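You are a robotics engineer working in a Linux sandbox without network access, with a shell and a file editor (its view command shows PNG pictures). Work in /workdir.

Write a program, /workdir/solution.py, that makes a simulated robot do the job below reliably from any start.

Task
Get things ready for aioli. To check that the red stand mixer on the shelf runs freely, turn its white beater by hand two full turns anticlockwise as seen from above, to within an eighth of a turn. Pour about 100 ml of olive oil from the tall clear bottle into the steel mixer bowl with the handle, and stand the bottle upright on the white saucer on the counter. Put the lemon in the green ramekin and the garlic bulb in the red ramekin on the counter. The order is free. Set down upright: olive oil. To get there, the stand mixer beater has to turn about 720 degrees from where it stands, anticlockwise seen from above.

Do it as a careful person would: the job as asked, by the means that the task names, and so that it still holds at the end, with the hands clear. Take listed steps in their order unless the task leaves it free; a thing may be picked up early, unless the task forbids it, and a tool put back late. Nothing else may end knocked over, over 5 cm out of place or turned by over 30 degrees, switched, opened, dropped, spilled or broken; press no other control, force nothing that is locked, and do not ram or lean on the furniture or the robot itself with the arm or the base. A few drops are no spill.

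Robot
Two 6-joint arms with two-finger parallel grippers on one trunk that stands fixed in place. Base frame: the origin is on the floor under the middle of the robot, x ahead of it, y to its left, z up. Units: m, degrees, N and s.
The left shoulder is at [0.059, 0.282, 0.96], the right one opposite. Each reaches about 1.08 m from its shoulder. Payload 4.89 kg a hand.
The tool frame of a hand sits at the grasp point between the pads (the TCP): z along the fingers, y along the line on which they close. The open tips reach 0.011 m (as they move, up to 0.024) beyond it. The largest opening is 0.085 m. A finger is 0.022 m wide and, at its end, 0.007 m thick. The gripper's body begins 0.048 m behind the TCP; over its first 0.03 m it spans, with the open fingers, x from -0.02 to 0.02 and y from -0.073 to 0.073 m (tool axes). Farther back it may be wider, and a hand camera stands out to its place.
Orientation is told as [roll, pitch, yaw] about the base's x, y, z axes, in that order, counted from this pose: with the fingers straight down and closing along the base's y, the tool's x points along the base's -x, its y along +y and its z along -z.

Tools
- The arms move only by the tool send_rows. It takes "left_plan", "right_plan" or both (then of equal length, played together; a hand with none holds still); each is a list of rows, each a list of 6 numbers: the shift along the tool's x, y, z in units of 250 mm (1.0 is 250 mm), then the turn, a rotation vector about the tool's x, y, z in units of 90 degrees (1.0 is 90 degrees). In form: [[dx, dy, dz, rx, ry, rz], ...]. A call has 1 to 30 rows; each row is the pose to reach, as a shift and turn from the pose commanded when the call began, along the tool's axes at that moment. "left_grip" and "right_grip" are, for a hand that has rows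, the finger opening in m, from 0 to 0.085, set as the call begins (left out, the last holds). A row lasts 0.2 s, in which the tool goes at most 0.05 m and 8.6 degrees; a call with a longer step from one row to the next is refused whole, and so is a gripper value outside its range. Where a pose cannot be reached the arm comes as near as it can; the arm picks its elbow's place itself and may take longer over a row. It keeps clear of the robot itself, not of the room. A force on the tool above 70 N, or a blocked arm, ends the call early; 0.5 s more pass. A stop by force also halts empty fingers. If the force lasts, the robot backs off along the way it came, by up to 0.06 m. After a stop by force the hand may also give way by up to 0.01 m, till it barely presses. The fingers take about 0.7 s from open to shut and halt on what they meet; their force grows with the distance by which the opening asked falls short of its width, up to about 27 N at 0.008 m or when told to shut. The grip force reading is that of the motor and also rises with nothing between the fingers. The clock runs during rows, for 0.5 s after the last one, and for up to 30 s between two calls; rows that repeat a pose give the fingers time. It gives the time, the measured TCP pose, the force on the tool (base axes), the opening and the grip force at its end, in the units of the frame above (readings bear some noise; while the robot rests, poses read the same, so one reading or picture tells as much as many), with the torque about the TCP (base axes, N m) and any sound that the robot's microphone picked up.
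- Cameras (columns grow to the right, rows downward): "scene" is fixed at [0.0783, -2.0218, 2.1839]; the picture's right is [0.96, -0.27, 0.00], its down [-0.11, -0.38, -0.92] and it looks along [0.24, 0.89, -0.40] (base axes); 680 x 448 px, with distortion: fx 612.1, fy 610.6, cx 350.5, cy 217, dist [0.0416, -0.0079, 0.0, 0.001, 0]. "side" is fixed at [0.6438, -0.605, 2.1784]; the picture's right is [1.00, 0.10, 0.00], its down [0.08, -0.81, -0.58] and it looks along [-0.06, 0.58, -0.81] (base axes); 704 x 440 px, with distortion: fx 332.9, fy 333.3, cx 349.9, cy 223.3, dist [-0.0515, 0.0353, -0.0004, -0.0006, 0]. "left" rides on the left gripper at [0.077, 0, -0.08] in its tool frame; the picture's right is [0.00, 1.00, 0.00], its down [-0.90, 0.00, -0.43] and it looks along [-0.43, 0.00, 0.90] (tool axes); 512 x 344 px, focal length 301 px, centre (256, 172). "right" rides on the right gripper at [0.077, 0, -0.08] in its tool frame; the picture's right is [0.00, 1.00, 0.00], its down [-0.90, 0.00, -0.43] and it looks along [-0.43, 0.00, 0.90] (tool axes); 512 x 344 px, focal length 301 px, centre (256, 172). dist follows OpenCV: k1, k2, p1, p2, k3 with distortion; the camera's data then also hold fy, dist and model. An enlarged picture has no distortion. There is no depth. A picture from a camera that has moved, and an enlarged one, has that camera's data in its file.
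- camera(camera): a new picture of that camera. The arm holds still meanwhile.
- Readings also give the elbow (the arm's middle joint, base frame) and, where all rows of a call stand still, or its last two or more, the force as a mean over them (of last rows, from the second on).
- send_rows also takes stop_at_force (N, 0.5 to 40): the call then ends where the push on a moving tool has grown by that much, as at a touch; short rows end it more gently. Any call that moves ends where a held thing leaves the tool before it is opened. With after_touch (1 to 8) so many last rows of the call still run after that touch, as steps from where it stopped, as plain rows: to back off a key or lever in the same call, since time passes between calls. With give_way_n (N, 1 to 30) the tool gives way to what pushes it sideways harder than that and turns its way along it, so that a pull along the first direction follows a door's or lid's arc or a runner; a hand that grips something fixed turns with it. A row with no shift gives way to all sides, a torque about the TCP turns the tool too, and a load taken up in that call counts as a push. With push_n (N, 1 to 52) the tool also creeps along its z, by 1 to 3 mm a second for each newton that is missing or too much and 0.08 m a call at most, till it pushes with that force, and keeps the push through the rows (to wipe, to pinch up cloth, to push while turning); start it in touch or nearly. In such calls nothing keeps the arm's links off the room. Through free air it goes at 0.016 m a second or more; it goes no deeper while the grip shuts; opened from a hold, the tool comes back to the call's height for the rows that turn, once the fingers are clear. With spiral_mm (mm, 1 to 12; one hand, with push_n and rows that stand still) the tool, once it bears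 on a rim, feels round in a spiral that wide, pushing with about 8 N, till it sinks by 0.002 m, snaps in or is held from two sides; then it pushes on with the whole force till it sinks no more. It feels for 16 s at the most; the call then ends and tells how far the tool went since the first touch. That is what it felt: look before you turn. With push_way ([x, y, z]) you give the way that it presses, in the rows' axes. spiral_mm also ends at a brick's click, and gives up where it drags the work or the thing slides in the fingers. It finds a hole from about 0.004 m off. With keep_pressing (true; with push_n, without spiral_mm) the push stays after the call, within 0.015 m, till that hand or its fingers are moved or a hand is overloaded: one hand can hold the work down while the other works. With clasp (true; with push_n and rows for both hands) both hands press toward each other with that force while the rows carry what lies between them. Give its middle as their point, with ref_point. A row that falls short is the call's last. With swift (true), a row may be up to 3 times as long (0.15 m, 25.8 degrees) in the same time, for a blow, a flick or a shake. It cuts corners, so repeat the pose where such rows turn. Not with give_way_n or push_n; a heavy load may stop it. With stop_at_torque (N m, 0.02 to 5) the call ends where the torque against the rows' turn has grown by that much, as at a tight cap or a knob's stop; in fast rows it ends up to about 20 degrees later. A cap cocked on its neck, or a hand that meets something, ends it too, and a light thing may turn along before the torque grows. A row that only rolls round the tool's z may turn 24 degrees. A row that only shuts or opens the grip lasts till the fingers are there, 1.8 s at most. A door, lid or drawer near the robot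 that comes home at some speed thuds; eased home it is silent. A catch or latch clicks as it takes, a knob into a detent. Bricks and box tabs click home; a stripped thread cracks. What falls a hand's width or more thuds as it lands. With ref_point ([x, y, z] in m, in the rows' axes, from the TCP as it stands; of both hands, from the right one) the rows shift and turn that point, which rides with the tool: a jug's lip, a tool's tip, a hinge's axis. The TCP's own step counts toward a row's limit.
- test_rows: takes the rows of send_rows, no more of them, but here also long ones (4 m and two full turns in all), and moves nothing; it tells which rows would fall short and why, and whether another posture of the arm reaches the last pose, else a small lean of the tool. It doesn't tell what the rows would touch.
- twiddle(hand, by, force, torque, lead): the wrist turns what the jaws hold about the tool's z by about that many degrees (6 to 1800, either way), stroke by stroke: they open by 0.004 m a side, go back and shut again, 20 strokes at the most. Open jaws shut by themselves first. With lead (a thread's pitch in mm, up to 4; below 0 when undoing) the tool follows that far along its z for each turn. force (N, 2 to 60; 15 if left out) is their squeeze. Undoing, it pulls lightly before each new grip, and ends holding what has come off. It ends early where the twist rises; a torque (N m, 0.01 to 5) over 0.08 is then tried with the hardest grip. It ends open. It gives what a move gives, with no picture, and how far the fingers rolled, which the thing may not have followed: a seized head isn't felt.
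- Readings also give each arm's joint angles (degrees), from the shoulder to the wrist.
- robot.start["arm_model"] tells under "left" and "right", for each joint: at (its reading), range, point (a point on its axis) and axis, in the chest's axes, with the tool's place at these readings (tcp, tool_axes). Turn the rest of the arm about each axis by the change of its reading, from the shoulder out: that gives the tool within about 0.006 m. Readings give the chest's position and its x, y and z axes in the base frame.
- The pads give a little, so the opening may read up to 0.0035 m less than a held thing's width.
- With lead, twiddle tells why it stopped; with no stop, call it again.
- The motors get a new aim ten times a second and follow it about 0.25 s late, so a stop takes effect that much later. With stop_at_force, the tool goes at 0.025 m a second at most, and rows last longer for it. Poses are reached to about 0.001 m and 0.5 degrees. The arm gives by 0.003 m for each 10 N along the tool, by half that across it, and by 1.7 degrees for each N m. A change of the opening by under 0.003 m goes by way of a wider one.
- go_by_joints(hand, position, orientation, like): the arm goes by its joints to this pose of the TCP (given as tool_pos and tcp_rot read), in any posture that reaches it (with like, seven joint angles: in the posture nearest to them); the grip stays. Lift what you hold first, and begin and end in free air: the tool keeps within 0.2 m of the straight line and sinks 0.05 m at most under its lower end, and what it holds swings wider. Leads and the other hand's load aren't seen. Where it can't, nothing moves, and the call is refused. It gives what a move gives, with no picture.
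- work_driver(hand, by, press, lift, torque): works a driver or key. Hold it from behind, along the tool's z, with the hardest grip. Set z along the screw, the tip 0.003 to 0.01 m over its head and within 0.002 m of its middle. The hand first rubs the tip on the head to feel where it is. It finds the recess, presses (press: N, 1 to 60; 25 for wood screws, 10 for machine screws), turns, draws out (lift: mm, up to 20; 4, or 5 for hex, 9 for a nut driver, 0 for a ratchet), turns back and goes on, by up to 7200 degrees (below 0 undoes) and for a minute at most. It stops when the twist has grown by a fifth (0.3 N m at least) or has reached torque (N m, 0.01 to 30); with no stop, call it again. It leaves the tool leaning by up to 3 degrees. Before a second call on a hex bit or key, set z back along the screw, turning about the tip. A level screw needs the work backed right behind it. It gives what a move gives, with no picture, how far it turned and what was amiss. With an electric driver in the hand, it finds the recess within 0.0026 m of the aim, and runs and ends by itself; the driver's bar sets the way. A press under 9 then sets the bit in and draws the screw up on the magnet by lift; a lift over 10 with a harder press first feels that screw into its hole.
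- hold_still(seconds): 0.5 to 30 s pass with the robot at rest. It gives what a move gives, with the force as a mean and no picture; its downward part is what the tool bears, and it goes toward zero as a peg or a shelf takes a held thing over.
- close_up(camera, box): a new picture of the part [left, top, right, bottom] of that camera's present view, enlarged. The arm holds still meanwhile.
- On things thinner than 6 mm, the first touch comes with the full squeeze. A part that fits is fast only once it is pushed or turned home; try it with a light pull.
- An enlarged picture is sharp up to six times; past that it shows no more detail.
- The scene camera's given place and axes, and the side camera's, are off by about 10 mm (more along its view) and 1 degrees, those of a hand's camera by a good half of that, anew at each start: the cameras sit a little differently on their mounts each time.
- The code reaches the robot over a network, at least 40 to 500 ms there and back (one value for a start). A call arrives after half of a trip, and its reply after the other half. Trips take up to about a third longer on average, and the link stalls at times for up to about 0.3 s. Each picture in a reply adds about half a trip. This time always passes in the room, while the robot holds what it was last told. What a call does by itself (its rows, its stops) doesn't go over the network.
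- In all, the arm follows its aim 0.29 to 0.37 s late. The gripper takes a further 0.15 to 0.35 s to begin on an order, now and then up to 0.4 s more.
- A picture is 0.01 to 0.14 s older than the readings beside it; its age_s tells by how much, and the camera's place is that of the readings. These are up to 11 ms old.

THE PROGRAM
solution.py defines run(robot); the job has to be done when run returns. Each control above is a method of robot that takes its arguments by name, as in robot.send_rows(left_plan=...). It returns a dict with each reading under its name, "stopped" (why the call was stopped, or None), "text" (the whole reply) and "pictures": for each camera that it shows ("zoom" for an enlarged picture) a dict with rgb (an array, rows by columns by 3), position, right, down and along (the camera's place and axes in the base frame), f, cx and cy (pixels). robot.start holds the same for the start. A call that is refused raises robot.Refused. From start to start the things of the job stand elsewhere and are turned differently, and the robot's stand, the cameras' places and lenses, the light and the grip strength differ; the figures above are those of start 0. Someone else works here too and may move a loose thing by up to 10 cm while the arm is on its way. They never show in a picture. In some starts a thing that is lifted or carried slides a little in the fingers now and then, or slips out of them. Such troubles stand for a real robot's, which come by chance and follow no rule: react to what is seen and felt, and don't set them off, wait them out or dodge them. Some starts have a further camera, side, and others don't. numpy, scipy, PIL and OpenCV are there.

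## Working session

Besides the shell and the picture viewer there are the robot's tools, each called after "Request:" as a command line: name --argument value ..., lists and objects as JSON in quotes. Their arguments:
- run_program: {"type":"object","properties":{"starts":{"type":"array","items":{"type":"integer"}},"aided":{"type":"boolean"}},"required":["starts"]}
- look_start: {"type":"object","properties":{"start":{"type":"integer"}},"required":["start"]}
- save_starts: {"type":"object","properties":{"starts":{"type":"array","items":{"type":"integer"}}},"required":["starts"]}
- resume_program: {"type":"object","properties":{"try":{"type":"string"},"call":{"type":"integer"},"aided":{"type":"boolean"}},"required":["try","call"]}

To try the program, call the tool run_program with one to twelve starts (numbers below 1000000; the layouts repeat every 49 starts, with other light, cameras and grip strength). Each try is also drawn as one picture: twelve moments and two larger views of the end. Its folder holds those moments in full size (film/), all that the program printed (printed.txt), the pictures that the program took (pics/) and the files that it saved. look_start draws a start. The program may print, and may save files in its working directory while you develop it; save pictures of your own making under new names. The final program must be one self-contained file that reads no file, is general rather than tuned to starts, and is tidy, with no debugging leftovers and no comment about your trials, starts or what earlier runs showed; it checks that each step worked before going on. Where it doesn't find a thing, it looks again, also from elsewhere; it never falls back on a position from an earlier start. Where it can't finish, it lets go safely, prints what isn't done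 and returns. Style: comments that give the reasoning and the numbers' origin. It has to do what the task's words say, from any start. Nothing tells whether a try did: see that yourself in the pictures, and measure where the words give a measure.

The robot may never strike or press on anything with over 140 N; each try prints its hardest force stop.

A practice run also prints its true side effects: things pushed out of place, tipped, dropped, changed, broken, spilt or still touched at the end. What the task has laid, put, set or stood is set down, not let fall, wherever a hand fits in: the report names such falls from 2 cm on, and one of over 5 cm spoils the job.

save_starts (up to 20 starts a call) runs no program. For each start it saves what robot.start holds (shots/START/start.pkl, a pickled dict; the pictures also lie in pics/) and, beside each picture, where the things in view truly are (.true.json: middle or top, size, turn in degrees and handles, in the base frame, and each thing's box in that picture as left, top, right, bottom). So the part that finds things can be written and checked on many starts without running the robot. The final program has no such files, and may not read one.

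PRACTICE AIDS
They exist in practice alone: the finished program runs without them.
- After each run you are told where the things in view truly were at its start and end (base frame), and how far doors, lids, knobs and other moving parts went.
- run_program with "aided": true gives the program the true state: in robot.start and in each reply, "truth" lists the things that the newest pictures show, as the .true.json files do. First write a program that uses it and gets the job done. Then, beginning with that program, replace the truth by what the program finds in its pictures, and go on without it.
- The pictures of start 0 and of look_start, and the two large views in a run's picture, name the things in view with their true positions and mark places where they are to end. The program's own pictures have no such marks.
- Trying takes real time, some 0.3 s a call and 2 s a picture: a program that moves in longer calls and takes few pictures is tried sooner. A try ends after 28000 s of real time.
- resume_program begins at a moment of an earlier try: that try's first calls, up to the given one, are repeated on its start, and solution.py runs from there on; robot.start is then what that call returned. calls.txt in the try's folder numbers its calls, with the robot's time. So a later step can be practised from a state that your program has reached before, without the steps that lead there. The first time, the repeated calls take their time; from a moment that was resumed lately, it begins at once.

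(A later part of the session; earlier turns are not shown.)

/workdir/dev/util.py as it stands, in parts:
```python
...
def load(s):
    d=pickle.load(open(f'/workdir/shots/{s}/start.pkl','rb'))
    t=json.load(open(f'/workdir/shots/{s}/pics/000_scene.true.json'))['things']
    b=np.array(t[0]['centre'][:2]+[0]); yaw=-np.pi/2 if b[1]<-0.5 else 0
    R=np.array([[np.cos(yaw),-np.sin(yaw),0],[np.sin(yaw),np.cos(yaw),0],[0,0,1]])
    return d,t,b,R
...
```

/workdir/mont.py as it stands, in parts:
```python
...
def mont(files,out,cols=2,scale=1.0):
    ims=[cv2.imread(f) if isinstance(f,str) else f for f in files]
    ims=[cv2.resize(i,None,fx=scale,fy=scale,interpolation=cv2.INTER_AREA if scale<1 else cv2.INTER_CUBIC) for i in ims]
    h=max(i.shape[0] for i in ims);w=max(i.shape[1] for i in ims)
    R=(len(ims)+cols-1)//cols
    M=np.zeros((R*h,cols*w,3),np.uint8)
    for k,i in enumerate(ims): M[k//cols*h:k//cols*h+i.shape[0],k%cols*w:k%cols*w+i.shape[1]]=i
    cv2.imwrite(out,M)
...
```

```bash
cd /workdir; cat dev/parts/p4_job.py
```

```text
# -------------------------------------------------------------------------------- the job
# Where a thing is looked at: the height of its middle and the radius of a ball around it.
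SIGHTS = {"lemon": (0.898, 0.045), "garlic": (0.893, 0.035), "green ramekin": (0.91, 0.05),
          "red ramekin": (0.91, 0.05), "saucer": (0.89, 0.09), "bowl": (1.0, 0.1), "bottle": (0.99, 0.06)}
FRUIT_WAIST = {"lemon": 0.0285, "garlic": 0.021}  # height of the widest part over the counter
FRUIT_AHEAD = 0.005  # of the TCP: the tips then reach 13 mm past its widest part
HOVER = 0.09

BEATER_RADIUS, WIRE_RADIUS = 0.052, 0.0045  # to the middle of the frame's wire; of that wire
BEATER_PUSH_Z = 1.549  # a fingertip (22 mm tall) at this height meets the top wire all along
STROKE_END = rad(316)
TIP_WIDTH = 0.016  # of the two shut fingers

GRIP_HEIGHT = 0.085  # over the bottle's foot: on its straight part, near its centre of mass
OIL_WEIGHT = 0.00091 * 9.81  # N per ml
OIL_WANTED = 100
SAFE_TILT, FIRST_TILT, LAST_TILT = rad(55), rad(85), rad(115)
# The spout's height at each tilt: as low as lets the bottle's shoulder clear the bowl's rim.
SPOUT_Z = (rad([55, 75, 95, 115]), [1.21, 1.14, 1.085, 1.055])


def stroke_path(angles):
    """Where the fingertips' middle goes (ahead, aside of the axis) to bring a wing to these angles.

    The angles count anticlockwise from the fingers' direction. Up to 180 degrees the side of the
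    finger sweeps the wing's outer wire along; from there on its end pushes the wing away, first
    with its right corner and past 270 degrees with its left one.
    """
    wing = np.stack([np.cos(angles), np.sin(angles)], -1)
    behind = WIRE_RADIUS * np.stack([np.sin(angles), -np.cos(angles)], -1)
    sweep = BEATER_RADIUS * wing + [0.014, WIRE_RADIUS + TIP_WIDTH / 2]
    corner = np.interp(angles, rad([255, 285]), [TIP_WIDTH / 2, -TIP_WIDTH / 2])
    radius = np.interp(angles, rad([255, 285]), [0.038, 0.029])
    push = radius[:, None] * wing + behind + corner[:, None] * [0, 1]
    return np.where((angles <= np.pi)[:, None], sweep, push)


def bottle_axes(heading, pitch, swing=0.0, tilt=0.0):
    """Tool axes that hold the bottle from the side, camera below, the fingers pitched down.

    The bottle's top is tilted toward the direction that lies swing to the left of the heading.
    """
    heading, swing, tilt = np.broadcast_arrays(heading, swing, tilt)
    upright = tool_axes(level(heading + np.pi / 2), np.cos(pitch) * level(heading) - np.sin(pitch) * UP)
    return turn(level(heading + swing + np.pi / 2), tilt) @ upright


def bottle_balls(pitch):
    """The held bottle as balls in the tool frame."""
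    heights = np.array([0.03, 0.065, 0.1, 0.135, 0.17, 0.205, 0.245, 0.275, 0.3])
    radii = [0.04, 0.037, 0.037, 0.032, 0.025, 0.017, 0.019, 0.008, 0.008]
    return np.column_stack([np.outer(heights - GRIP_HEIGHT, UP) @ bottle_axes(0.0, pitch), radii])


def pour_states(bowl, heading, swing, short, tilt):
    """States (x, y, z, heading, tilt) with the spout over the bowl, short of its middle."""
    heading, swing, short, tilt = np.broadcast_arrays(heading, swing, short, tilt)
    toward = level(heading + swing)
    spout = bowl * [1, 1, 0] - short[..., None] * toward + np.interp(tilt, *SPOUT_Z)[..., None] * UP
    along = np.sin(tilt)[..., None] * toward + np.cos(tilt)[..., None] * UP
    return np.concatenate([spout - (BOTTLE_HEIGHT - GRIP_HEIGHT) * along,
                           heading[..., None], tilt[..., None]], -1)


def merit(gap, q, enough):
    """How good a run of poses (first axis) is: its least gap, up to enough, less its strain."""
    return np.minimum(gap.min(0), enough) - 0.02 * strain(q).max(0)


class Cook:
    """The steps of the job."""

    def __init__(self, robot):
        self.robot = robot
        self.world = World()
        self.arms = Driver(robot, self.world)
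        self.lemon_heading = 0.0
        self.turned = None  # the beater's angle in the room, counted on through the turns
        self.beater_goal = None
        self.full_weight, self.poured = None, 0.0

    # ------------------------------------------------------------------------- looking
    def picture(self, hand):
        return View(self.robot.camera(camera=hand)["pictures"][hand])

    def look(self, target, size, distance, elevation, hands=HANDS, skip=(), unlike=(), alone=True):
        """Bring a hand's camera to a good place and take a picture of the target."""
        options = {hand: self.arms.viewpoint(hand, target, size, distance, elevation, skip, unlike, alone)
                   for hand in hands}
        hand = min(options, key=lambda h: options[h][0])
        if not np.isfinite(options[hand][0]):
            return None
        if alone:
            self.arms.park(other(hand))
        self.arms.go(hand, options[hand][1])
        return self.picture(hand)

    def look_at(self, name, hands=HANDS, unlike=(), alone=True):
        height, size = SIGHTS[name]
        target = self.world.things[name] * [1, 1, 0] + height * UP
        elevation = (15, 55) if name == "bottle" else (40, 90)
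        distance = (0.24, 0.4) if name in ("bottle", "bowl", "saucer") else (0.2, 0.36)
        return self.look(target, size, distance, elevation, hands, (name,), unlike, alone)

    # ---------------------------------------------------------------------- the beater
    def beater_poses(self, heading, tips, drop=0.0):
        """Poses with level, shut fingers whose tips are at (ahead, aside) of the beater's axis."""
        ahead, aside = level(heading), level(heading + np.pi / 2)
        p = (self.world.origin + (BEATER_PUSH_Z - drop) * UP
             + (tips[:, :1] - finger_reach(0)) * ahead + tips[:, 1:] * aside)
        return p, np.broadcast_to(tool_axes(aside, ahead), (len(p), 3, 3))

    def plan_beater(self):
        """The hand and heading that leave the most room all through a stroke."""
        tips = np.vstack([stroke_path(np.linspace(rad(105), STROKE_END, 12)), [(-0.09, 0.07), (-0.09, -0.04)]])
        best = (0.0, None, None)
        for hand in HANDS:
            for slant in rad(np.arange(-50, 51, 5)):
                heading = self.world.yaw + slant
                q = np.vstack([inverse(hand, *self.beater_poses(heading, tips)),
                               inverse(hand, *self.beater_poses(heading, np.array([[-0.16, 0]]), 0.04))])
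                gap = self.arms.gap_alone(hand, q, ("beater",), 0.0)
                score = merit(gap, q, 0.03) + 0.1 * np.minimum(gap, 0.04).mean() - 0.002 * abs(slant)
                if gap.min() > 0.004 and score > best[0]:
                    best = score, hand, heading
        if best[1] is None:
            raise Stuck("neither arm reaches the beater")
        return best[1:]

    def turn_beater(self):
        """Push the beater round with a fingertip, half a turn a stroke, and read its angle after each."""
        hand, heading = self.plan_beater()
        self.arms.park(other(hand))
        self.arms.grip(hand, 0.0)
        (watch,), (axes,) = self.beater_poses(heading, np.array([[-0.16, 0]]), 0.04)
        self.arms.go(hand, inverse(hand, watch, axes))
        for _ in range(14):
            seen = self.read_beater(hand)
            # The frame looks the same every half turn; a stroke ends far nearer than that to its aim.
            self.turned = seen if self.turned is None else self.turned + wrap(seen - self.turned, np.pi)
            if self.beater_goal is None:
                self.beater_goal = self.turned + 4 * np.pi
            missing = self.beater_goal - self.turned
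            if abs(missing) < rad(10):
                return f"the beater has turned {720 - np.degrees(missing):.0f} degrees"
            self.stroke(hand, heading, missing)
            self.arms.line(hand, watch, axes)
        raise Stuck("the beater does not follow the finger")

    def stroke(self, hand, heading, missing):
        """One push on the nearer wing, by at most the missing angle; mirrored if that is below 0."""
        way = np.sign(missing)
        wing = wrap(way * (self.turned + self.world.yaw - heading) - rad(208), np.pi) + rad(208)
        end = min(STROKE_END, wing + abs(missing))
        angles = np.linspace(wing - rad(15), end, 300)
        tips = stroke_path(angles)
        if wing < np.pi:  # come in well to the side of the wire
            tips[:, 1] += 0.012 * np.clip(1 - (angles - angles[0]) / rad(20), 0, 1)
        ends = np.array([(-0.085, tips[0, 1]), (-0.085, tips[-1, 1])])
        (before, after), _ = self.beater_poses(heading, ends * [1, way])
        p, axes = self.beater_poses(heading, tips * [1, way])
        self.arms.line(hand, before, axes[0])
        # The beater takes under 2 N; much more means that the finger is on something else.
        stopped = self.arms.line(hand, p[0], stop_at_force=10) or self.arms.follow(hand, p, axes, stop_at_force=10)
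        if stopped:
            at = (self.arms.pose(hand)[0] - self.world.origin) @ level(heading + np.pi / 2)
            after = self.beater_poses(heading, np.array([[-0.085, at]]))[0][0]
            end = max(wing, angles[np.argmin(np.linalg.norm(p - self.arms.pose(hand)[0], axis=1))])
        self.turned += way * (end - wing)
        self.arms.line(hand, after, pace=0.5)

    # ---------------------------------------------------------------- lemon and garlic
    def plan_pick(self, hand, fruit):
        """(merit, TCP, axes) of the best grip from above or aslant, across the lemon's length."""
        closing = (self.lemon_heading + rad([82, 90, 98, -82, -90, -98]) if fruit == "lemon"
                   else rad(np.arange(0, 360, 15)))
        closing, tilt, lean = mesh(closing, rad(np.arange(-60, 61, 10)), rad([-12, 0, 12]))
        y = level(closing)
        axes = turn(level(closing - np.pi / 2), lean) @ turn(y, tilt) @ tool_axes(y, -UP)
        p = self.world.things[fruit] + FRUIT_WAIST[fruit] * UP - FRUIT_AHEAD * axes[..., 2]
        way = np.concatenate([p - np.linspace(0, HOVER, 5)[:, None, None] * axes[..., 2], [p + HOVER * UP]])
        q = inverse(hand, way, np.broadcast_to(axes, way.shape + (3,)))
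        # The tips come near the counter in any grip, so the things around count apart from it.
        gap = self.arms.gap_alone(hand, q, (fruit,), OPEN, None)
        around = self.arms.gap_alone(hand, q, (fruit, "counter"), OPEN, None)
        score = merit(np.where(gap < 0.002, -1, around), q, 0.03) - 0.008 * np.abs(tilt) - 0.03 * np.abs(lean)
        if fruit == "lemon":
            score -= 0.03 * np.abs(np.cos(closing - self.lemon_heading))
        score -= 0.001 * np.nan_to_num(np.linalg.norm((q[-2] - self.world.joints[hand]) * JOINT_WEIGHT, axis=1))
        best = np.argmax(score)
        return score[best], p[best], axes[best]

    def plan_place(self, hand, fruit, cup, in_tool):
        """(merit, TCP, axes) that bring the fruit, held at in_tool, lowest into the ramekin."""
        closing, tilt, over = mesh(rad(np.arange(0, 360, 15)), rad(np.arange(-60, 61, 7.5)), [0, 0.008, 0.016, 0.026])
        y = level(closing)
        axes = turn(y, tilt) @ tool_axes(y, -UP)
        p = (self.world.things[cup] * [1, 1, 0] - axes @ in_tool
             + (RAMEKIN_FLOOR_Z + FRUIT_WAIST[fruit] + over)[:, None] * UP)
        way = p + np.linspace(0, HOVER - 0.02, 3)[:, None, None] * UP
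        q = inverse(hand, way, np.broadcast_to(axes, way.shape + (3,)))
        opening = FRUIT_SIZE[fruit][1]
        around = self.arms.gap_alone(hand, q, (fruit, cup, "counter"), opening + 0.01, None)
        rim = self.arms.gap_alone(hand, q[0], (fruit,), opening - 0.004, None)
        score = merit(np.where(rim < -0.001, -1, around), q, 0.025) - 0.008 * np.abs(tilt) - 0.4 * over
        score -= 0.001 * np.nan_to_num(np.linalg.norm((q[-1] - self.world.joints[hand]) * JOINT_WEIGHT, axis=1))
        best = np.argmax(score)
        return score[best], p[best], axes[best]

    def pick(self, hand, fruit):
        """Take the fruit up. False if the fingers missed it."""
        self.arms.grip(hand, OPEN)
        for _ in range(5):
            score, p, axes = self.plan_pick(hand, fruit)
            if score < -0.02:
                raise Stuck(f"there is no room to grip the {fruit}")
            self.arms.go(hand, inverse(hand, p - HOVER * axes[:, 2], axes))
            # It may have been moved while the arm was on its way.
            planned, heading = self.world.things[fruit], self.lemon_heading
            self.locate(fruit, hand, self.picture(hand))
            moved = self.world.things[fruit] - planned
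            if (np.linalg.norm(moved) < 0.012 and abs(wrap(self.lemon_heading - heading, np.pi)) < rad(12)
                    and np.linalg.norm(self.arms.pose(hand)[0] - p + HOVER * axes[:, 2]) < 0.01):
                break
        else:
            raise Stuck(f"the {fruit} does not stay where it is seen")
        p = p + moved
        self.arms.line(hand, p - 0.05 * axes[:, 2], pace=0.5)
        if not self.arms.line(hand, p, stop_at_force=5):
            self.arms.grip(hand, 0.0)
        if not self.holds(hand, fruit):
            self.arms.grip(hand, OPEN)
            self.arms.line(hand, p - HOVER * axes[:, 2], pace=0.5)
            return False
        self.world.load[hand] = np.array([(0, 0, FRUIT_AHEAD, FRUIT_SIZE[fruit][0] / 2)])
        self.arms.shift(hand, HOVER * UP, pace=0.4)
        return self.holds(hand, fruit)

    def holds(self, hand, name):
        """Whether the fingers stand as far apart as that thing is wide."""
        low, high = (0.055, 0.074) if name == "bottle" else (0.035, 0.074)
        return low < self.arms.width(hand) < high

    def place(self, hand, fruit, cup):
        """Lower the fruit into the ramekin until it touches, and let go. False if it was lost."""
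        in_tool = np.array([0, 0, FRUIT_AHEAD])
        for _ in range(5):
            score, p, axes = self.plan_place(hand, fruit, cup, in_tool)
            if score < -0.03:
                raise Stuck(f"the {cup} is out of reach")
            self.arms.go(hand, inverse(hand, p + (HOVER - 0.02) * UP, axes), pace=0.6, skip=(fruit,))
            if not self.holds(hand, fruit):
                return False
            planned = self.world.things[cup]
            self.locate(cup, hand, self.picture(hand))
            moved = self.world.things[cup] - planned
            if np.linalg.norm(moved) < 0.012 and np.linalg.norm(self.arms.pose(hand)[0] - p - (HOVER - 0.02) * UP) < 0.01:
                break
        else:
            raise Stuck(f"the {cup} does not stay where it is seen")
        p = p + moved
        self.arms.line(hand, p + 0.055 * UP, pace=0.4)
        stopped = self.arms.line(hand, p - 0.004 * UP, stop_at_force=3)
        print("PLACE", fruit, hand, "tilt", np.degrees(np.arccos(-axes[2, 2])).round(), "plan z", (p + axes @ in_tool)[2].round(3), "got", (self.arms.pose(hand)[0] + axes @ in_tool)[2].round(3), bool(stopped), self.arms.width(hand), self.arms.readings[hand + "_wrist_force"])  #DEV
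        # Only a little wider: the ramekin's wall is close behind the fingers.
        self.arms.grip(hand, self.arms.width(hand) + 0.009)
        self.world.load[hand] = None
        self.world.things[fruit] = self.world.things[cup] + (RAMEKIN_FLOOR_Z - COUNTER_Z) * UP
        self.arms.line(hand, p + 0.025 * UP, pace=0.15)
        self.arms.line(hand, p + (HOVER - 0.02) * UP, pace=0.5)
        return True

    def put_in(self, fruit, cup):
        for _ in range(4):
            in_tool = np.array([0, 0, FRUIT_AHEAD])
            hand = max(HANDS, key=lambda h: min(self.plan_pick(h, fruit)[0], self.plan_place(h, fruit, cup, in_tool)[0]))
            self.arms.park(other(hand))
            self.locate(cup, hand)
            self.locate(fruit, hand)
            if self.pick(hand, fruit) and self.place(hand, fruit, cup):
                if self.lies_in(fruit, cup, hand):
                    return f"the {fruit} is in the {cup}"
            self.world.load[hand] = None
            self.arms.grip(hand, OPEN)
        raise Stuck(f"the {fruit} does not stay in the fingers or in the {cup}")

    # ------------------------------------------------------------------------- the oil
    def plan_side_grip(self, hand, pitch, foot):
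        """(merit, heading) for coming level to the bottle, or leaving it, where its foot is."""
        heading = rad(np.arange(-180, 180, 5))
        p = foot + GRIP_HEIGHT * UP
        way = np.concatenate([p - np.linspace(0, HOVER, 4)[:, None, None] * level(heading),
                              [p + 0.06 * UP + 0 * level(heading)]])
        q = inverse(hand, way, np.broadcast_to(bottle_axes(heading, pitch), way.shape + (3,)))
        score = merit(self.arms.gap_alone(hand, q, ("bottle",), OPEN, None), q, 0.035)
        score -= 0.002 * np.nan_to_num(np.abs(q[0, :, 4] - np.pi / 2))
        return score.max(), heading[np.argmax(score)]

    def plan_pour(self, hand, pitch):
        """(merit, heading, swing, short) for pouring.

        A roll about the fingers' heading (a swing of 90 degrees) is best: the pads then bear the
        bottle's weight flat on, not by friction.
        """
        heading, side, skew, short = mesh(rad(np.arange(-180, 180, 10)), [1, -1], rad([-36, -18, 0, 18, 36]), [0.005, 0.025])
        swing = side * np.pi / 2 + skew
        states = pour_states(self.world.things["bowl"], heading, swing, short, SPOUT_Z[0][:, None])
        q = inverse(hand, states[..., :3], bottle_axes(heading, pitch, swing, states[..., 4]))
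        gap = self.arms.gap_alone(hand, q, ("bottle",), 0.069, bottle_balls(pitch))
        score = merit(gap, q, 0.03) - 0.012 * np.abs(skew) - 0.2 * short
        best = np.argmax(score)
        return score[best], heading[best], swing[best], short[best]

    def saucer_floor(self):
        return self.world.things["saucer"] + (SAUCER_FLOOR_Z - COUNTER_Z) * UP

    def carry(self, hand, pitch, swing, goal):
        """Take the bottle to a state (x, y, z, heading, tilt), never tilted so far that it runs."""
        p, axes = self.arms.commanded[hand]
        along = axes @ bottle_axes(0.0, pitch)[2]
        tilt = np.arccos(np.clip(along[2], -1, 1))
        if tilt > rad(5):
            axes = turn(unit(np.cross(along, UP)), tilt) @ axes
        heading = goal[3] + wrap(np.arctan2(axes[1, 2], axes[0, 2]) - goal[3])
        start = np.array([*p, heading, tilt if tilt > rad(5) else 0.0])
        low = np.minimum(start, goal) - [0.25, 0.25, 0, 1, 0]
        high = np.maximum(start, goal) + [0.25, 0.25, 0.2, 1, 0]
        self.arms.travel(hand, start, goal,
                         lambda s: inverse(hand, s[:, :3], bottle_axes(s[:, 3], pitch, swing, s[:, 4])),
                         lambda: self.arms.rng.uniform(low, high), np.array([1, 1, 1, 0.3, 0.3]), 0.5)
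        if not self.holds(hand, "bottle"):
            raise Stuck("the bottle has slipped out of the fingers")

    def weigh(self, hand, seconds):
        """What the hand bears. The mean's noise is about 0.16 N over the root of the seconds."""
        return -self.arms.note(self.robot.hold_still(seconds=seconds))[hand + "_mean force"][2]

    def take_bottle(self, hand, pitch):
        self.arms.grip(hand, OPEN)
        for _ in range(5):
            self.locate("bottle", hand)
            foot = self.world.things["bottle"]
            score, heading = self.plan_side_grip(hand, pitch, foot)
            if score < -0.005:
                raise Stuck("there is no room to grip the bottle")
            axes = bottle_axes(heading, pitch)
            self.arms.go(hand, inverse(hand, foot + GRIP_HEIGHT * UP - HOVER * level(heading), axes))
            self.locate("bottle", hand, self.picture(hand))
            if np.linalg.norm(self.world.things["bottle"] - foot) > 0.012:
                continue
            # A little short of its axis, so that the palm stays clear of the glass.
            p = self.world.things["bottle"] + GRIP_HEIGHT * UP - 0.003 * level(heading)
            self.arms.line(hand, p - 0.06 * level(heading), pace=0.4)
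            self.picture(hand)  #DEV
            if not self.arms.line(hand, p, stop_at_force=2.5):
                self.arms.grip(hand, 0.0)
            if self.holds(hand, "bottle"):
                del self.world.things["bottle"]
                self.world.load[hand] = bottle_balls(pitch)
                self.arms.shift(hand, 0.06 * UP, pace=0.3)
                return
            self.arms.grip(hand, OPEN)
            self.arms.line(hand, p - HOVER * level(heading), pace=0.4)
        raise Stuck("the fingers do not get round the bottle")

    def pour(self, hand, pitch):
        """Pour by weight: most of it in one go, then the rest in short, timed runs."""
        if self.full_weight is None:
            self.full_weight = self.weigh(hand, 30)
        self.picture(hand)  #DEV
        score, heading, swing, short = self.plan_pour(hand, pitch)
        print("POUR", hand, np.degrees([pitch, heading, swing]).round(), short, round(score, 3), self.full_weight)  #DEV
        if score < -0.015:
            raise Stuck("the bowl is out of reach")
        bowl = self.world.things["bowl"]
        self.carry(hand, pitch, swing, pour_states(bowl, heading, swing, short, SAFE_TILT))
        self.look_at("bowl", (other(hand),), alone=False)  #DEV
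        self.arms.park(other(hand))  #DEV
        self.robot.close_up(camera="scene", box=[0, 0, 680, 448])  #DEV
        tilt = SAFE_TILT

        def tip_to(angle):
            nonlocal tilt
            states = pour_states(bowl, heading, swing, short, np.linspace(tilt, angle, 200))
            stopped = self.arms.follow(hand, states[:, :3], bottle_axes(heading, pitch, swing, states[:, 4]), 0.6)
            tilt = angle
            if stopped or not self.holds(hand, "bottle"):
                raise Stuck(stopped or "the bottle has slipped out of the fingers")

        def poured(seconds):
            return (self.full_weight - self.weigh(hand, seconds)) / OIL_WEIGHT

        tip_to(FIRST_TILT)
        log = []
        for _ in range(40):
            amount = poured(3)
            log.append((self.arms.readings["clock"], amount))
            print("  flow", np.degrees(tilt).round(), log[-1], self.arms.readings[hand + "_ft_torque"])  #DEV
            if amount > 80:
                break
            if amount < 20 and tilt < LAST_TILT - 0.01:
                tip_to(tilt + rad(5))
        tip_to(SAFE_TILT)
        self.poured = poured(30)
        print("POURED", self.poured)  #DEV
        return swing

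    def stand_bottle(self, hand, pitch, swing):
        """Lower the bottle onto the saucer until it bears, let go and back out."""
        foot = self.saucer_floor()
        score, heading = self.plan_side_grip(hand, pitch, foot)
        p = foot + GRIP_HEIGHT * UP - 0.003 * level(heading)
        self.carry(hand, pitch, swing, np.array([*(p + 0.06 * UP), heading, 0.0]))
        self.picture(hand)  #DEV
        self.look_at("saucer", (other(hand),), alone=False)  #DEV
        self.arms.park(other(hand))  #DEV
        stopped = self.arms.line(hand, p - 0.02 * UP, stop_at_force=4)
        print("STAND", stopped is not None, self.arms.pose(hand)[0] - p)  #DEV
        self.arms.grip(hand, OPEN)
        self.world.load[hand] = None
        self.world.things["bottle"] = foot
        self.arms.shift(hand, -HOVER * level(heading), pace=0.3)
        self.picture(hand)  #DEV

    def oil(self):
        def worst(option):
            return min(self.plan_side_grip(*option, self.world.things["bottle"])[0], self.plan_pour(*option)[0],
                       self.plan_side_grip(*option, self.saucer_floor())[0]) - 0.02 * option[1]

        hand, pitch = max(((h, p) for h in HANDS for p in rad([22, 29])), key=worst)
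        self.arms.park(other(hand))
        self.locate("saucer", hand)
        self.locate("bowl", hand)
        self.take_bottle(hand, pitch)
        swing = self.pour(hand, pitch)
        self.stand_bottle(hand, pitch, swing)
        self.locate("bottle", hand)
        return f"{self.poured:.0f} ml of oil are in the bowl and the bottle stands on the saucer"
```

```bash
cd /workdir; cat dev/aid.py dev/aided.py dev/util.py dev/offline.py dev/sheet.py mont.py
```

```text
def truth_of(robot):
    T={}
    for x in robot.start['truth']:
        n=x['name']
        n={'olive oil bottle':'bottle','mixer bowl':'bowl','garlic bulb':'garlic','stand mixer beater':'beater'}.get(n,n)
        if n=='ramekin': n='red ramekin' if 'green ramekin' in T else 'green ramekin'
        T[n]=x
    return T
def named(tr):
    class R: start={'truth':tr}
    return truth_of(R)
def setup(robot):
    W=World(); T=truth_of(robot); b=np.array(T['beater']['centre']); W.origin=b*[1,1,0]; W.yaw=-np.pi/2 if b[1]<-0.5 else 0.
    for n in SECTIONS: W.things[n]=np.array(T[n]['centre'][:2]+[COUNTER_Z])
    W.surveyed=True
    D=Driver(robot,W); D.choose_rests(); return W,D,T
import pickle,time,traceback
class View:
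    def __init__(s,pic): s.__dict__.update(pic)
class Aided(Cook):
    log=[]; tag=''
    def picture(s,hand):
        r=s.robot.camera(camera=hand); v=View(r['pictures'][hand]); v.truth=named(r['truth'])
        s.log.append(dict(tag=s.tag,hand=hand,pic=r['pictures'][hand],truth=v.truth,pose=s.arms.pose(hand),width=s.arms.width(hand),joints=dict(s.world.joints),load=s.world.load[hand] is not None,clock=s.arms.readings['clock']))
        s.see(v.truth); return v
    def see(s,T):
        for n in SECTIONS:
            if n in T:
                c=np.array(T[n]['centre']); key=(tuple(c),T[n].get('tilt'))
                if n in s.last and (np.linalg.norm(c-s.last[n])>0.004): print('   moved',n,s.last[n],'->',c,T[n].get('tilt'),'t',s.arms.readings['clock'],s.tag)
                s.last[n]=c
    def read_beater(s,hand):
        s.tag='beater'; a=s.picture(hand).truth['beater']['now']; print('beater',a, None if s.turned is None else np.degrees(s.turned)-90); return rad(90+a)
    def locate(s,name,hand,view=None):
        s.tag=name+(' near' if view else ''); 
        if view is not None: s.log[-1]['tag']=s.tag
        view=view or s.look_at(name,(hand,))
        if name=='bottle' and not s.tag.endswith('near'): view=s.look_at(name,(hand,),unlike=[view.position])
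        t=view.truth[name]; s.world.things[name]=np.array(t['centre'][:2]+[t['foot_top_z'][0] if name in FRUIT_SIZE else COUNTER_Z])
        if name=='lemon': s.lemon_heading=rad(t['yaw'])
        s.tag='other'
    def lies_in(s,fruit,cup,hand):
        s.tag='check '+fruit; s.arms.grip(hand,OPEN); v=s.look_at(cup,(hand,)); print('IN',fruit,np.array(v.truth[fruit]['centre'])-v.truth[cup]['centre'],v.truth[fruit]['tilt'],v.truth[fruit]['foot_top_z']); return True
def run(robot):
    np.set_printoptions(precision=3,suppress=True); t0=time.time()
    c=Aided(robot); W=c.world; T=truth_of(robot); c.last={}; c.see(T)
    b=np.array(T['beater']['centre']); W.origin=b*[1,1,0]; W.yaw=-np.pi/2 if b[1]<-0.5 else 0.
    try:
        c.arms.choose_rests(); c.tag='survey'
        for u,v in((-0.3,-0.6),(0.08,-0.3),(-0.27,-0.15),(-0.25,0.1)):
            c.look(W.to_base([u,v,0.9]),0.15,(0.42,0.6),(45,90))
        for n in SECTIONS: W.things[n]=np.array(T[n]['centre'][:2]+[COUNTER_Z])
        c.lemon_heading=rad(T['lemon']['yaw']); W.surveyed=True
        c.tag='beater far'; v=c.look(W.origin+1.51*UP,0.06,(0.28,0.4),(-10,15),skip=('beater',)); c.look(W.origin+1.51*UP,0.06,(0.28,0.4),(-10,15),skip=('beater',),unlike=[v.position])
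        print(c.turn_beater(),time.time()-t0)
        print(c.put_in('lemon','green ramekin'),time.time()-t0); print(c.put_in('garlic','red ramekin'),time.time()-t0); print(c.oil(),time.time()-t0)
        for h in HANDS: c.arms.park(h)
    except Exception: traceback.print_exc(file=__import__('sys').stdout)
    pickle.dump(dict(start=robot.start,log=c.log,origin=W.origin,yaw=W.yaw),open('views.pkl','wb'))
import pickle,json,numpy as np,cv2,glob,os,sys
sys.path.insert(0,'/workdir')
from mont import mont
def load(s):
    d=pickle.load(open(f'/workdir/shots/{s}/start.pkl','rb'))
    t=json.load(open(f'/workdir/shots/{s}/pics/000_scene.true.json'))['things']
    b=np.array(t[0]['centre'][:2]+[0]); yaw=-np.pi/2 if b[1]<-0.5 else 0
    R=np.array([[np.cos(yaw),-np.sin(yaw),0],[np.sin(yaw),np.cos(yaw),0],[0,0,1]])
    return d,t,b,R
def loadpic(png):
    c=json.load(open(png[:-4]+'.json'))
    c={k:(np.array(v) if isinstance(v,list) else v) for k,v in c.items()}
    c['rgb']=cv2.imread(png)[:,:,::-1].copy(); return c
def proj(c,P):
    d=np.asarray(P,float)-c['position']; z=d@c['along']; zz=np.maximum(z,1e-3)
    x=d@c['right']/zz; y=d@c['down']/zz
    if 'dist' in c:
        k1,k2,p1,p2,k3=c['dist']; r2=np.minimum(x*x+y*y,2.5); k=1+k1*r2+k2*r2**2+k3*r2**3
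        x,y=x*k+2*p1*x*y+p2*(r2+2*x*x),y*k+p1*(r2+2*y*y)+2*p2*x*y
    return np.stack([c['cx']+c['f']*x,c['cy']+c.get('fy',c['f'])*y],-1),z
def ray(c,uv):
    uv=np.asarray(uv,float)
    x=(uv[...,0]-c['cx'])/c['f']; y=(uv[...,1]-c['cy'])/c.get('fy',c['f'])
    if 'dist' in c:
        p=cv2.undistortPoints(np.stack([x,y],-1).reshape(-1,1,2),np.eye(3),np.array(c['dist'])).reshape(uv.shape); x,y=p[...,0],p[...,1]
    return x[...,None]*c['right']+y[...,None]*c['down']+c['along']
def onplane(c,uv,ax,val):
    r=ray(c,uv); t=(val-c['position'][ax])/r[...,ax]; return c['position']+t[...,None]*r
def sample(c,P):
    uv,z=proj(c,P); h,w=c['rgb'].shape[:2]
    im=cv2.remap(c['rgb'],(uv[...,0]-.5).astype('f4'),(uv[...,1]-.5).astype('f4'),cv2.INTER_LINEAR).astype('f4')
    im[(z<0.05)|(uv[...,0]<1)|(uv[...,0]>w-1)|(uv[...,1]<1)|(uv[...,1]>h-1)]=np.nan
    return im
def grid(im,a0,da,b0,db,step=0.1):
    im=np.ascontiguousarray(im)
    for v in np.arange(-3,3,step):
        x=int(round((v-a0)/da)); y=int(round((v-b0)/db))
        if 0<=x<im.shape[1]: cv2.line(im,(x,0),(x,8),(0,255,255),1); cv2.putText(im,f'{v:.2f}',(x-14,20),0,0.35,(0,255,255),1)
        if 0<=y<im.shape[0]: cv2.line(im,(0,y),(8,y),(0,255,255),1); cv2.putText(im,f'{v:.2f}',(10,y+4),0,0.35,(0,255,255),1)
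        for w in np.arange(-3,3,step):
            y=int(round((w-b0)/db))
            if 0<=x<im.shape[1] and 0<=y<im.shape[0]: cv2.circle(im,(x,y),1,(255,255,0),-1)
    return im
def tri(obs):
    A=np.zeros((3,3));b=np.zeros(3)
    for c,uv in obs:
        r=ray(c,np.array(uv,float)); r/=np.linalg.norm(r); M=np.eye(3)-np.outer(r,r); A+=M; b+=M@c['position']
    P=np.linalg.solve(A,b)
    return P,[float(np.linalg.norm(proj(c,P)[0]-uv).round(1)) for c,uv in obs]
import sys,json,pickle
exec(open('/workdir/solution.py').read())
class R: pass
for s in sys.argv[1:]:
    r=R(); r.start=pickle.load(open(f'/workdir/shots/{s}/start.pkl','rb')); r.start['truth']=json.load(open(f'/workdir/shots/{s}/pics/000_scene.true.json'))['things']
    print(s,end=' '); run(r)
from util import *
d=pickle.load(open(sys.argv[1]+'/views.pkl','rb')); L=d['log']
idx=eval(sys.argv[2]) if len(sys.argv)>2 else range(len(L))
ims=[]
for i in idx:
    if i>=len(L): continue
    e=L[i]; im=np.ascontiguousarray(e['pic']['rgb'][:,:,::-1]); cv2.putText(im,f"{i} {e['tag']} {e['hand'][0]}",(5,335),0,0.8,(0,255,255),2); ims.append(im)
mont(ims,'/tmp/a.png',int(sys.argv[3]) if len(sys.argv)>3 else 5,float(sys.argv[4]) if len(sys.argv)>4 else 0.6); print(len(L))
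import sys,cv2,numpy as np
def mont(files,out,cols=2,scale=1.0):
    ims=[cv2.imread(f) if isinstance(f,str) else f for f in files]
    ims=[cv2.resize(i,None,fx=scale,fy=scale,interpolation=cv2.INTER_AREA if scale<1 else cv2.INTER_CUBIC) for i in ims]
    h=max(i.shape[0] for i in ims);w=max(i.shape[1] for i in ims)
    R=(len(ims)+cols-1)//cols
    M=np.zeros((R*h,cols*w,3),np.uint8)
    for k,i in enumerate(ims): M[k//cols*h:k//cols*h+i.shape[0],k%cols*w:k%cols*w+i.shape[1]]=i
    cv2.imwrite(out,M)
if __name__=='__main__':
    mont(sys.argv[4:],sys.argv[1],int(sys.argv[2]),float(sys.argv[3]))
```

```bash
cd /workdir; python3 mont.py /tmp/b.png 4 0.6 $(for s in 0 1 2 3 4 5 9 18 35 20 27 41; do echo shots/$s/pics/000_scene.png; done); cd dev; python3 sheet.py ../runs/009_start0 "range(35)" 6 0.55; python3 - <<'E'
import pickle
d=pickle.load(open('/workdir/shots/1/start.pkl','rb'))
print(d.keys()); print({k:(v if k!='rgb' else v.shape) for k,v in d['pictures']['scene'].items()})
E
```

```text
35
dict_keys(['stopped', 'text', 'clock', 'left_tool_pos', 'left_tcp_rot', 'left_wrist_force', 'left_ft_torque', 'left_gripper_width', 'left_finger_force', 'left_joint angles', 'left_elbow', 'right_tool_pos', 'right_tcp_rot', 'right_wrist_force', 'right_ft_torque', 'right_gripper_width', 'right_finger_force', 'right_joint angles', 'right_elbow', 'chest position', 'chest axes', 'pictures', 'arm_model'])
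{'position': array([-0.1184, -1.1873,  1.5919]), 'right': array([ 0.8402, -0.5423,  0.    ]), 'down': array([-0.1441, -0.2232, -0.9641]), 'along': array([ 0.5228,  0.81  , -0.2657]), 'f': 458.3, 'cx': 350.5, 'cy': 217.0, 'fy': 457.2, 'dist': array([ 0.0416, -0.0079,  0.    ,  0.001 ,  0.    ]), 'model': 'radial', 'age_s': 0.037, 'rgb': (448, 680, 3)}
```

View /tmp/b.png

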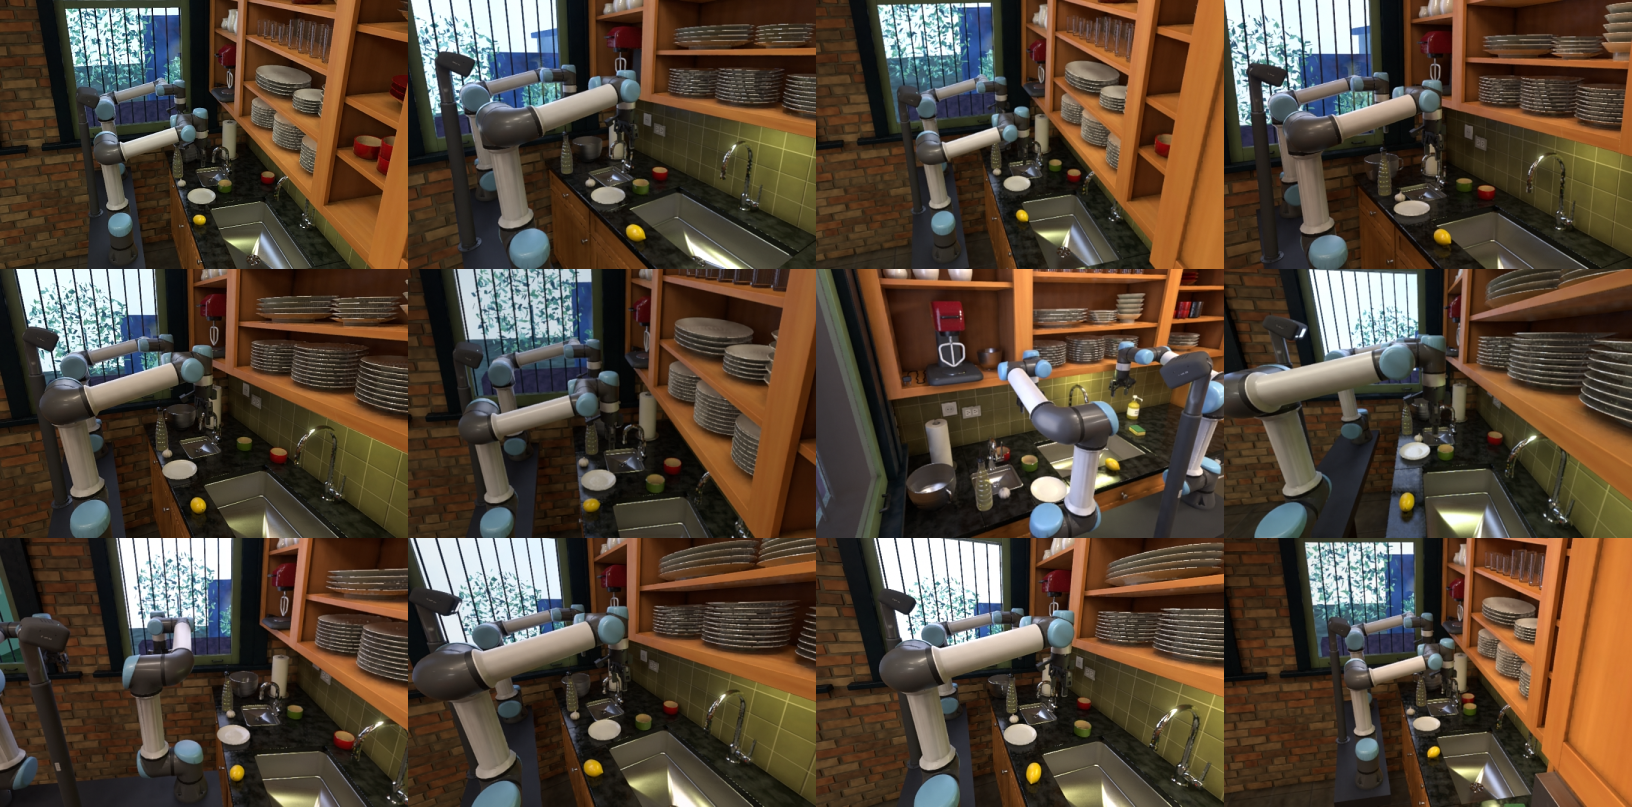

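View /tmp/a.png

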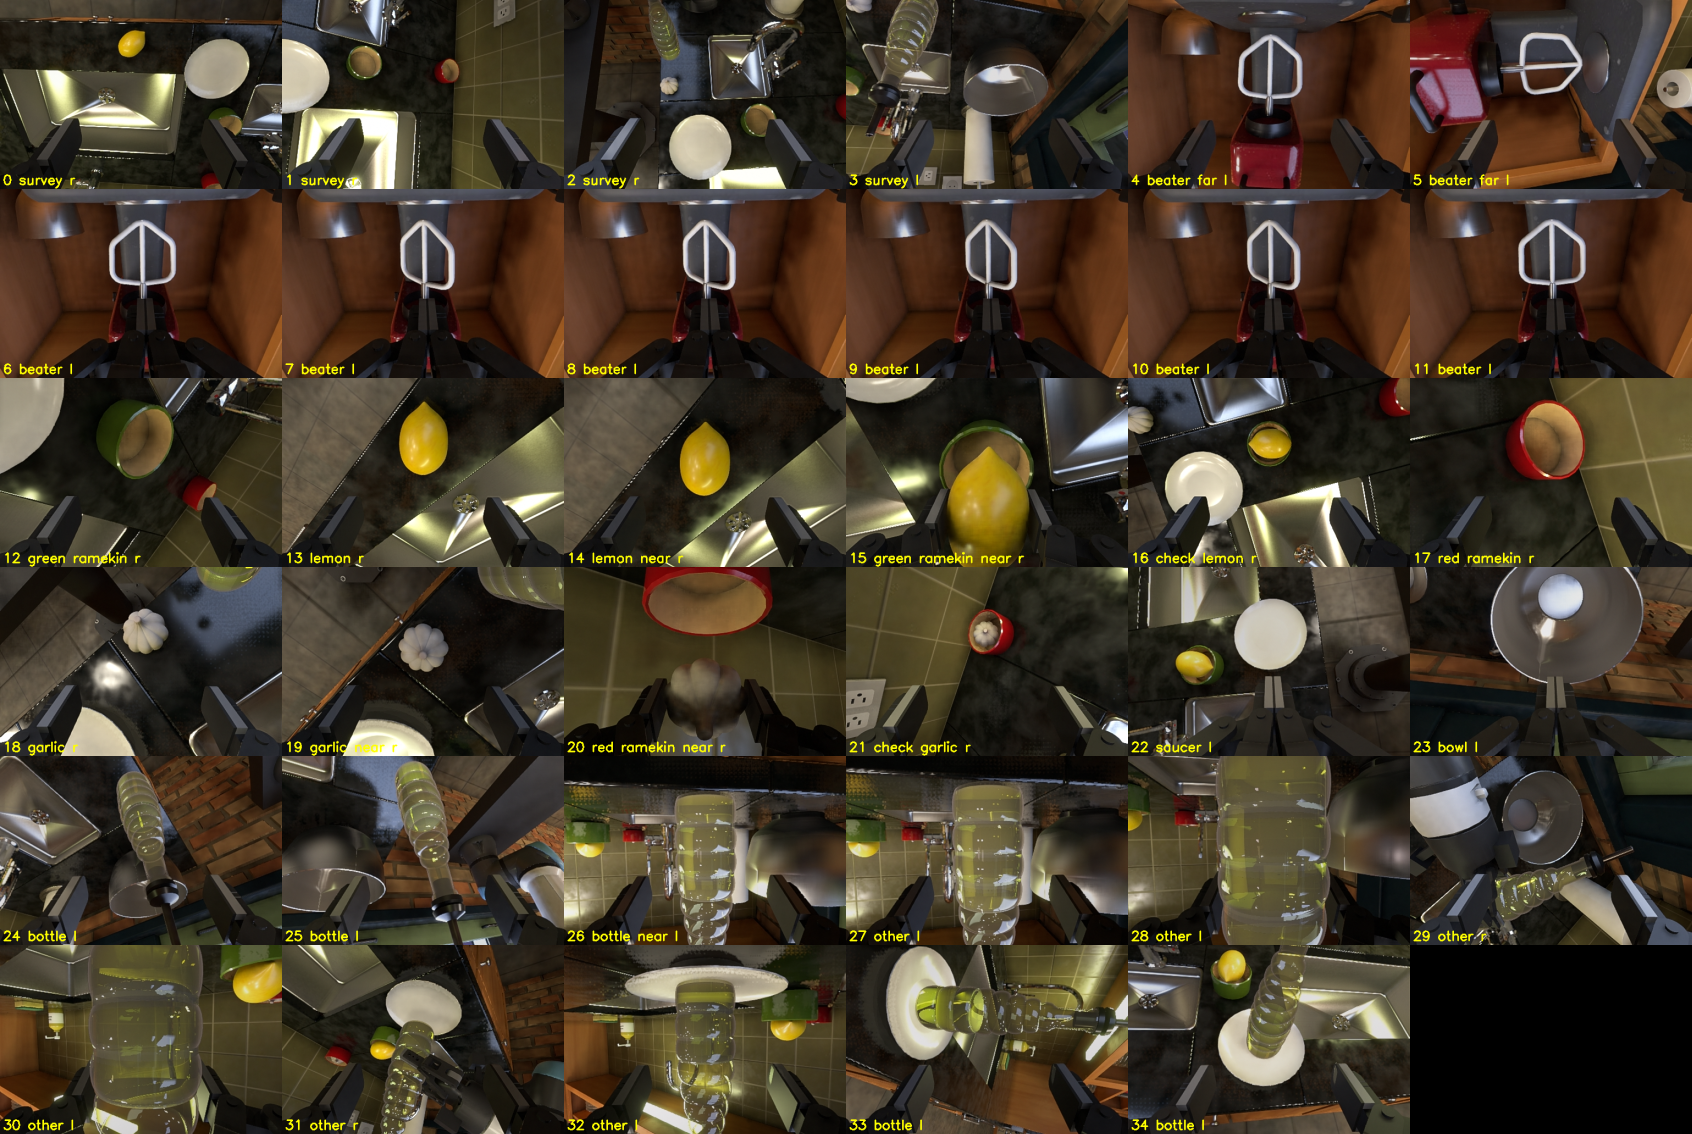

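```bash
cd /workdir/dev; cat > /tmp/f.py <<'E'
from util import *
ims=[]
for s in (0,1,2,3,9,35):
    d,t,b,R=load(s)
    for h in ('left','right'):
        im=d['pictures'][h]['rgb'][:,:,::-1].astype('f4')/255
        ims.append((im[170:]**0.6*255).astype('u1'))
mont(ims,'/tmp/a.png',3,1.05)
d,t,b,R=load(1); p=d['pictures']['left']; print({k:v for k,v in p.items() if k!='rgb'}, d['left_tool_pos'],d['left_tcp_rot'])
d,t,b,R=load(2); p=d['pictures']['left']; print({k:v for k,v in p.items() if k!='rgb'}, d['left_tool_pos'],d['left_tcp_rot'])
E
PYTHONPATH=. python3 /tmp/f.py
```

```text
Traceback (most recent call last):
  File "/tmp/f.py", line 1, in <module>
    from util import *
  File "/workdir/dev/util.py", line 1, in <module>
    import pickle,json,numpy as np,cv2,glob,os,sys
ModuleNotFoundError: No module named 'cv2'
```

View /tmp/a.png

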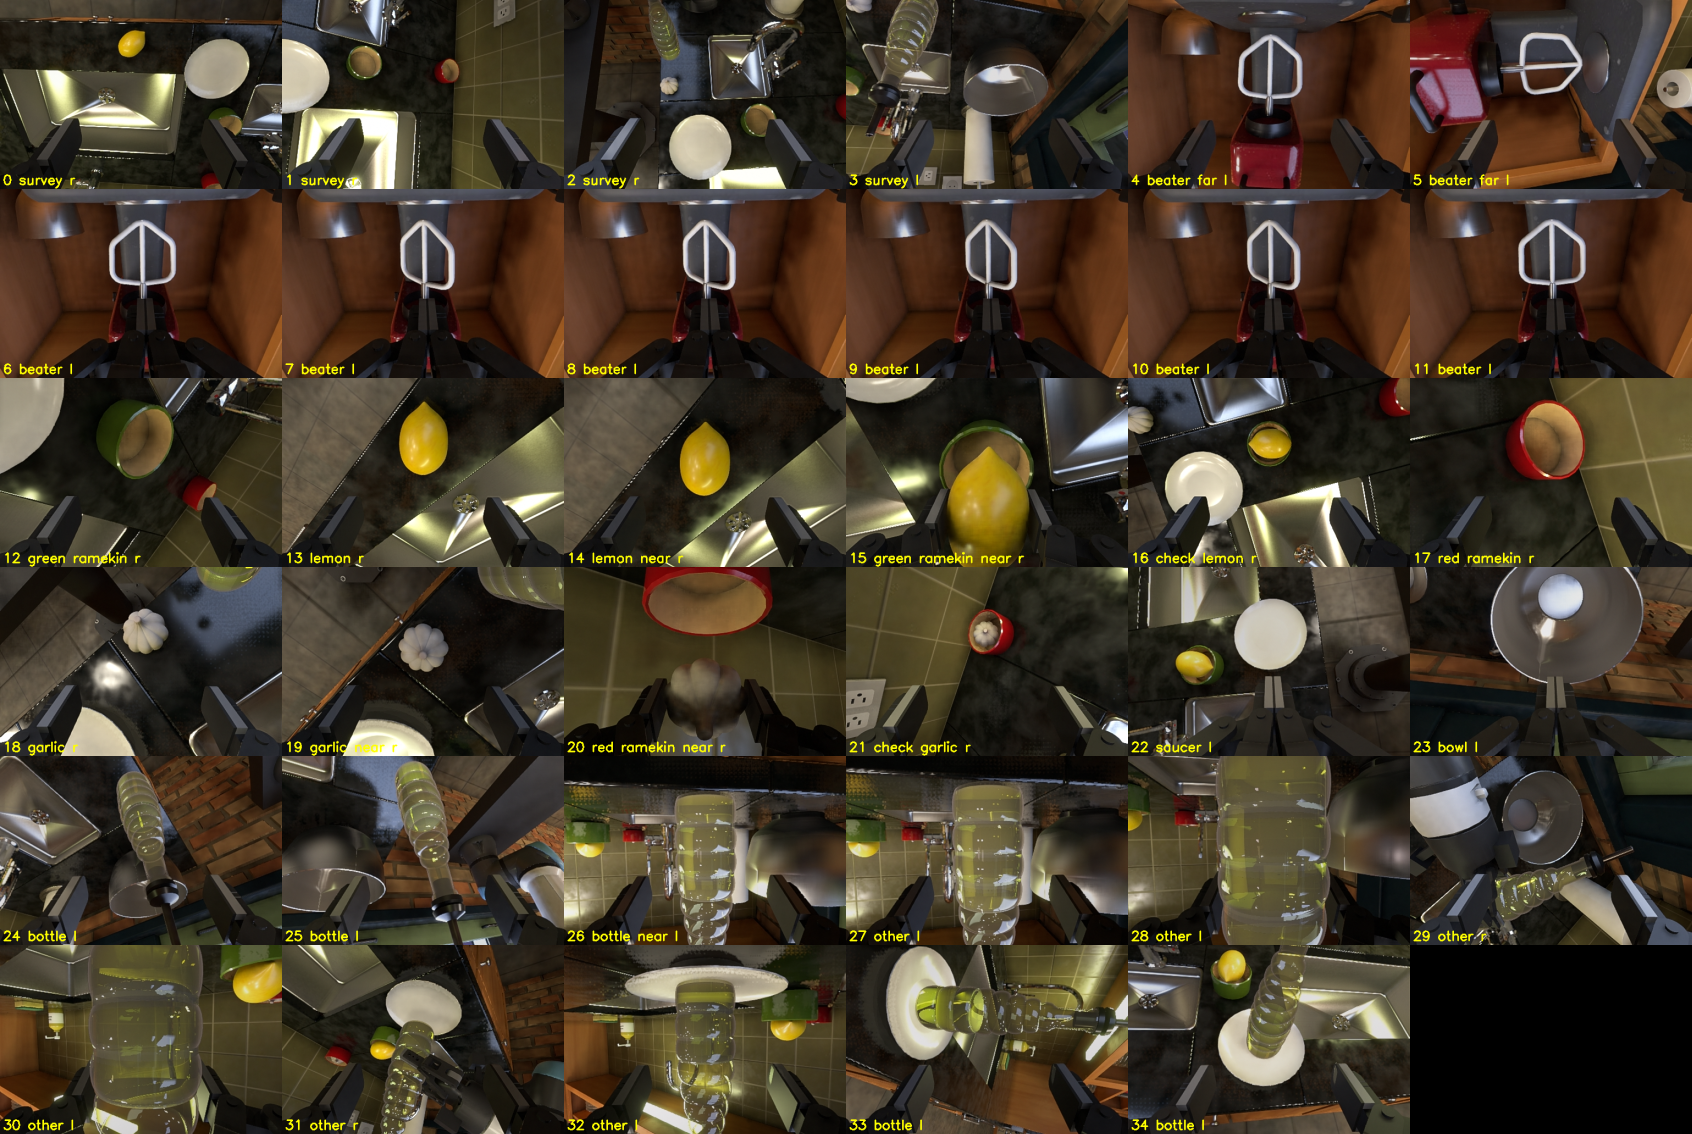

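```bash
cd /workdir/dev; python3 - < /tmp/f.py
```

```text
{'position': array([0.436 , 0.2821, 1.31  ]), 'right': array([3.e-04, 1.e+00, 5.e-04]), 'down': array([ 9.029e-01, -4.000e-04,  4.299e-01]), 'along': array([ 4.299e-01,  3.000e-04, -9.029e-01]), 'f': 300.9, 'cx': 256.0, 'cy': 172.0, 'age_s': 0.018} [0.5127, 0.2821, 1.2295] [0.0, 0.0, 0.0]
{'position': array([0.4357, 0.2822, 1.3096]), 'right': array([-0.e+00,  1.e+00,  5.e-04]), 'down': array([ 9.026e-01, -1.000e-04,  4.304e-01]), 'along': array([ 4.304e-01,  5.000e-04, -9.026e-01]), 'f': 300.9, 'cx': 256.0, 'cy': 172.0, 'age_s': 0.013} [0.5128, 0.2821, 1.2296] [0.0, 0.0, 0.0]
```

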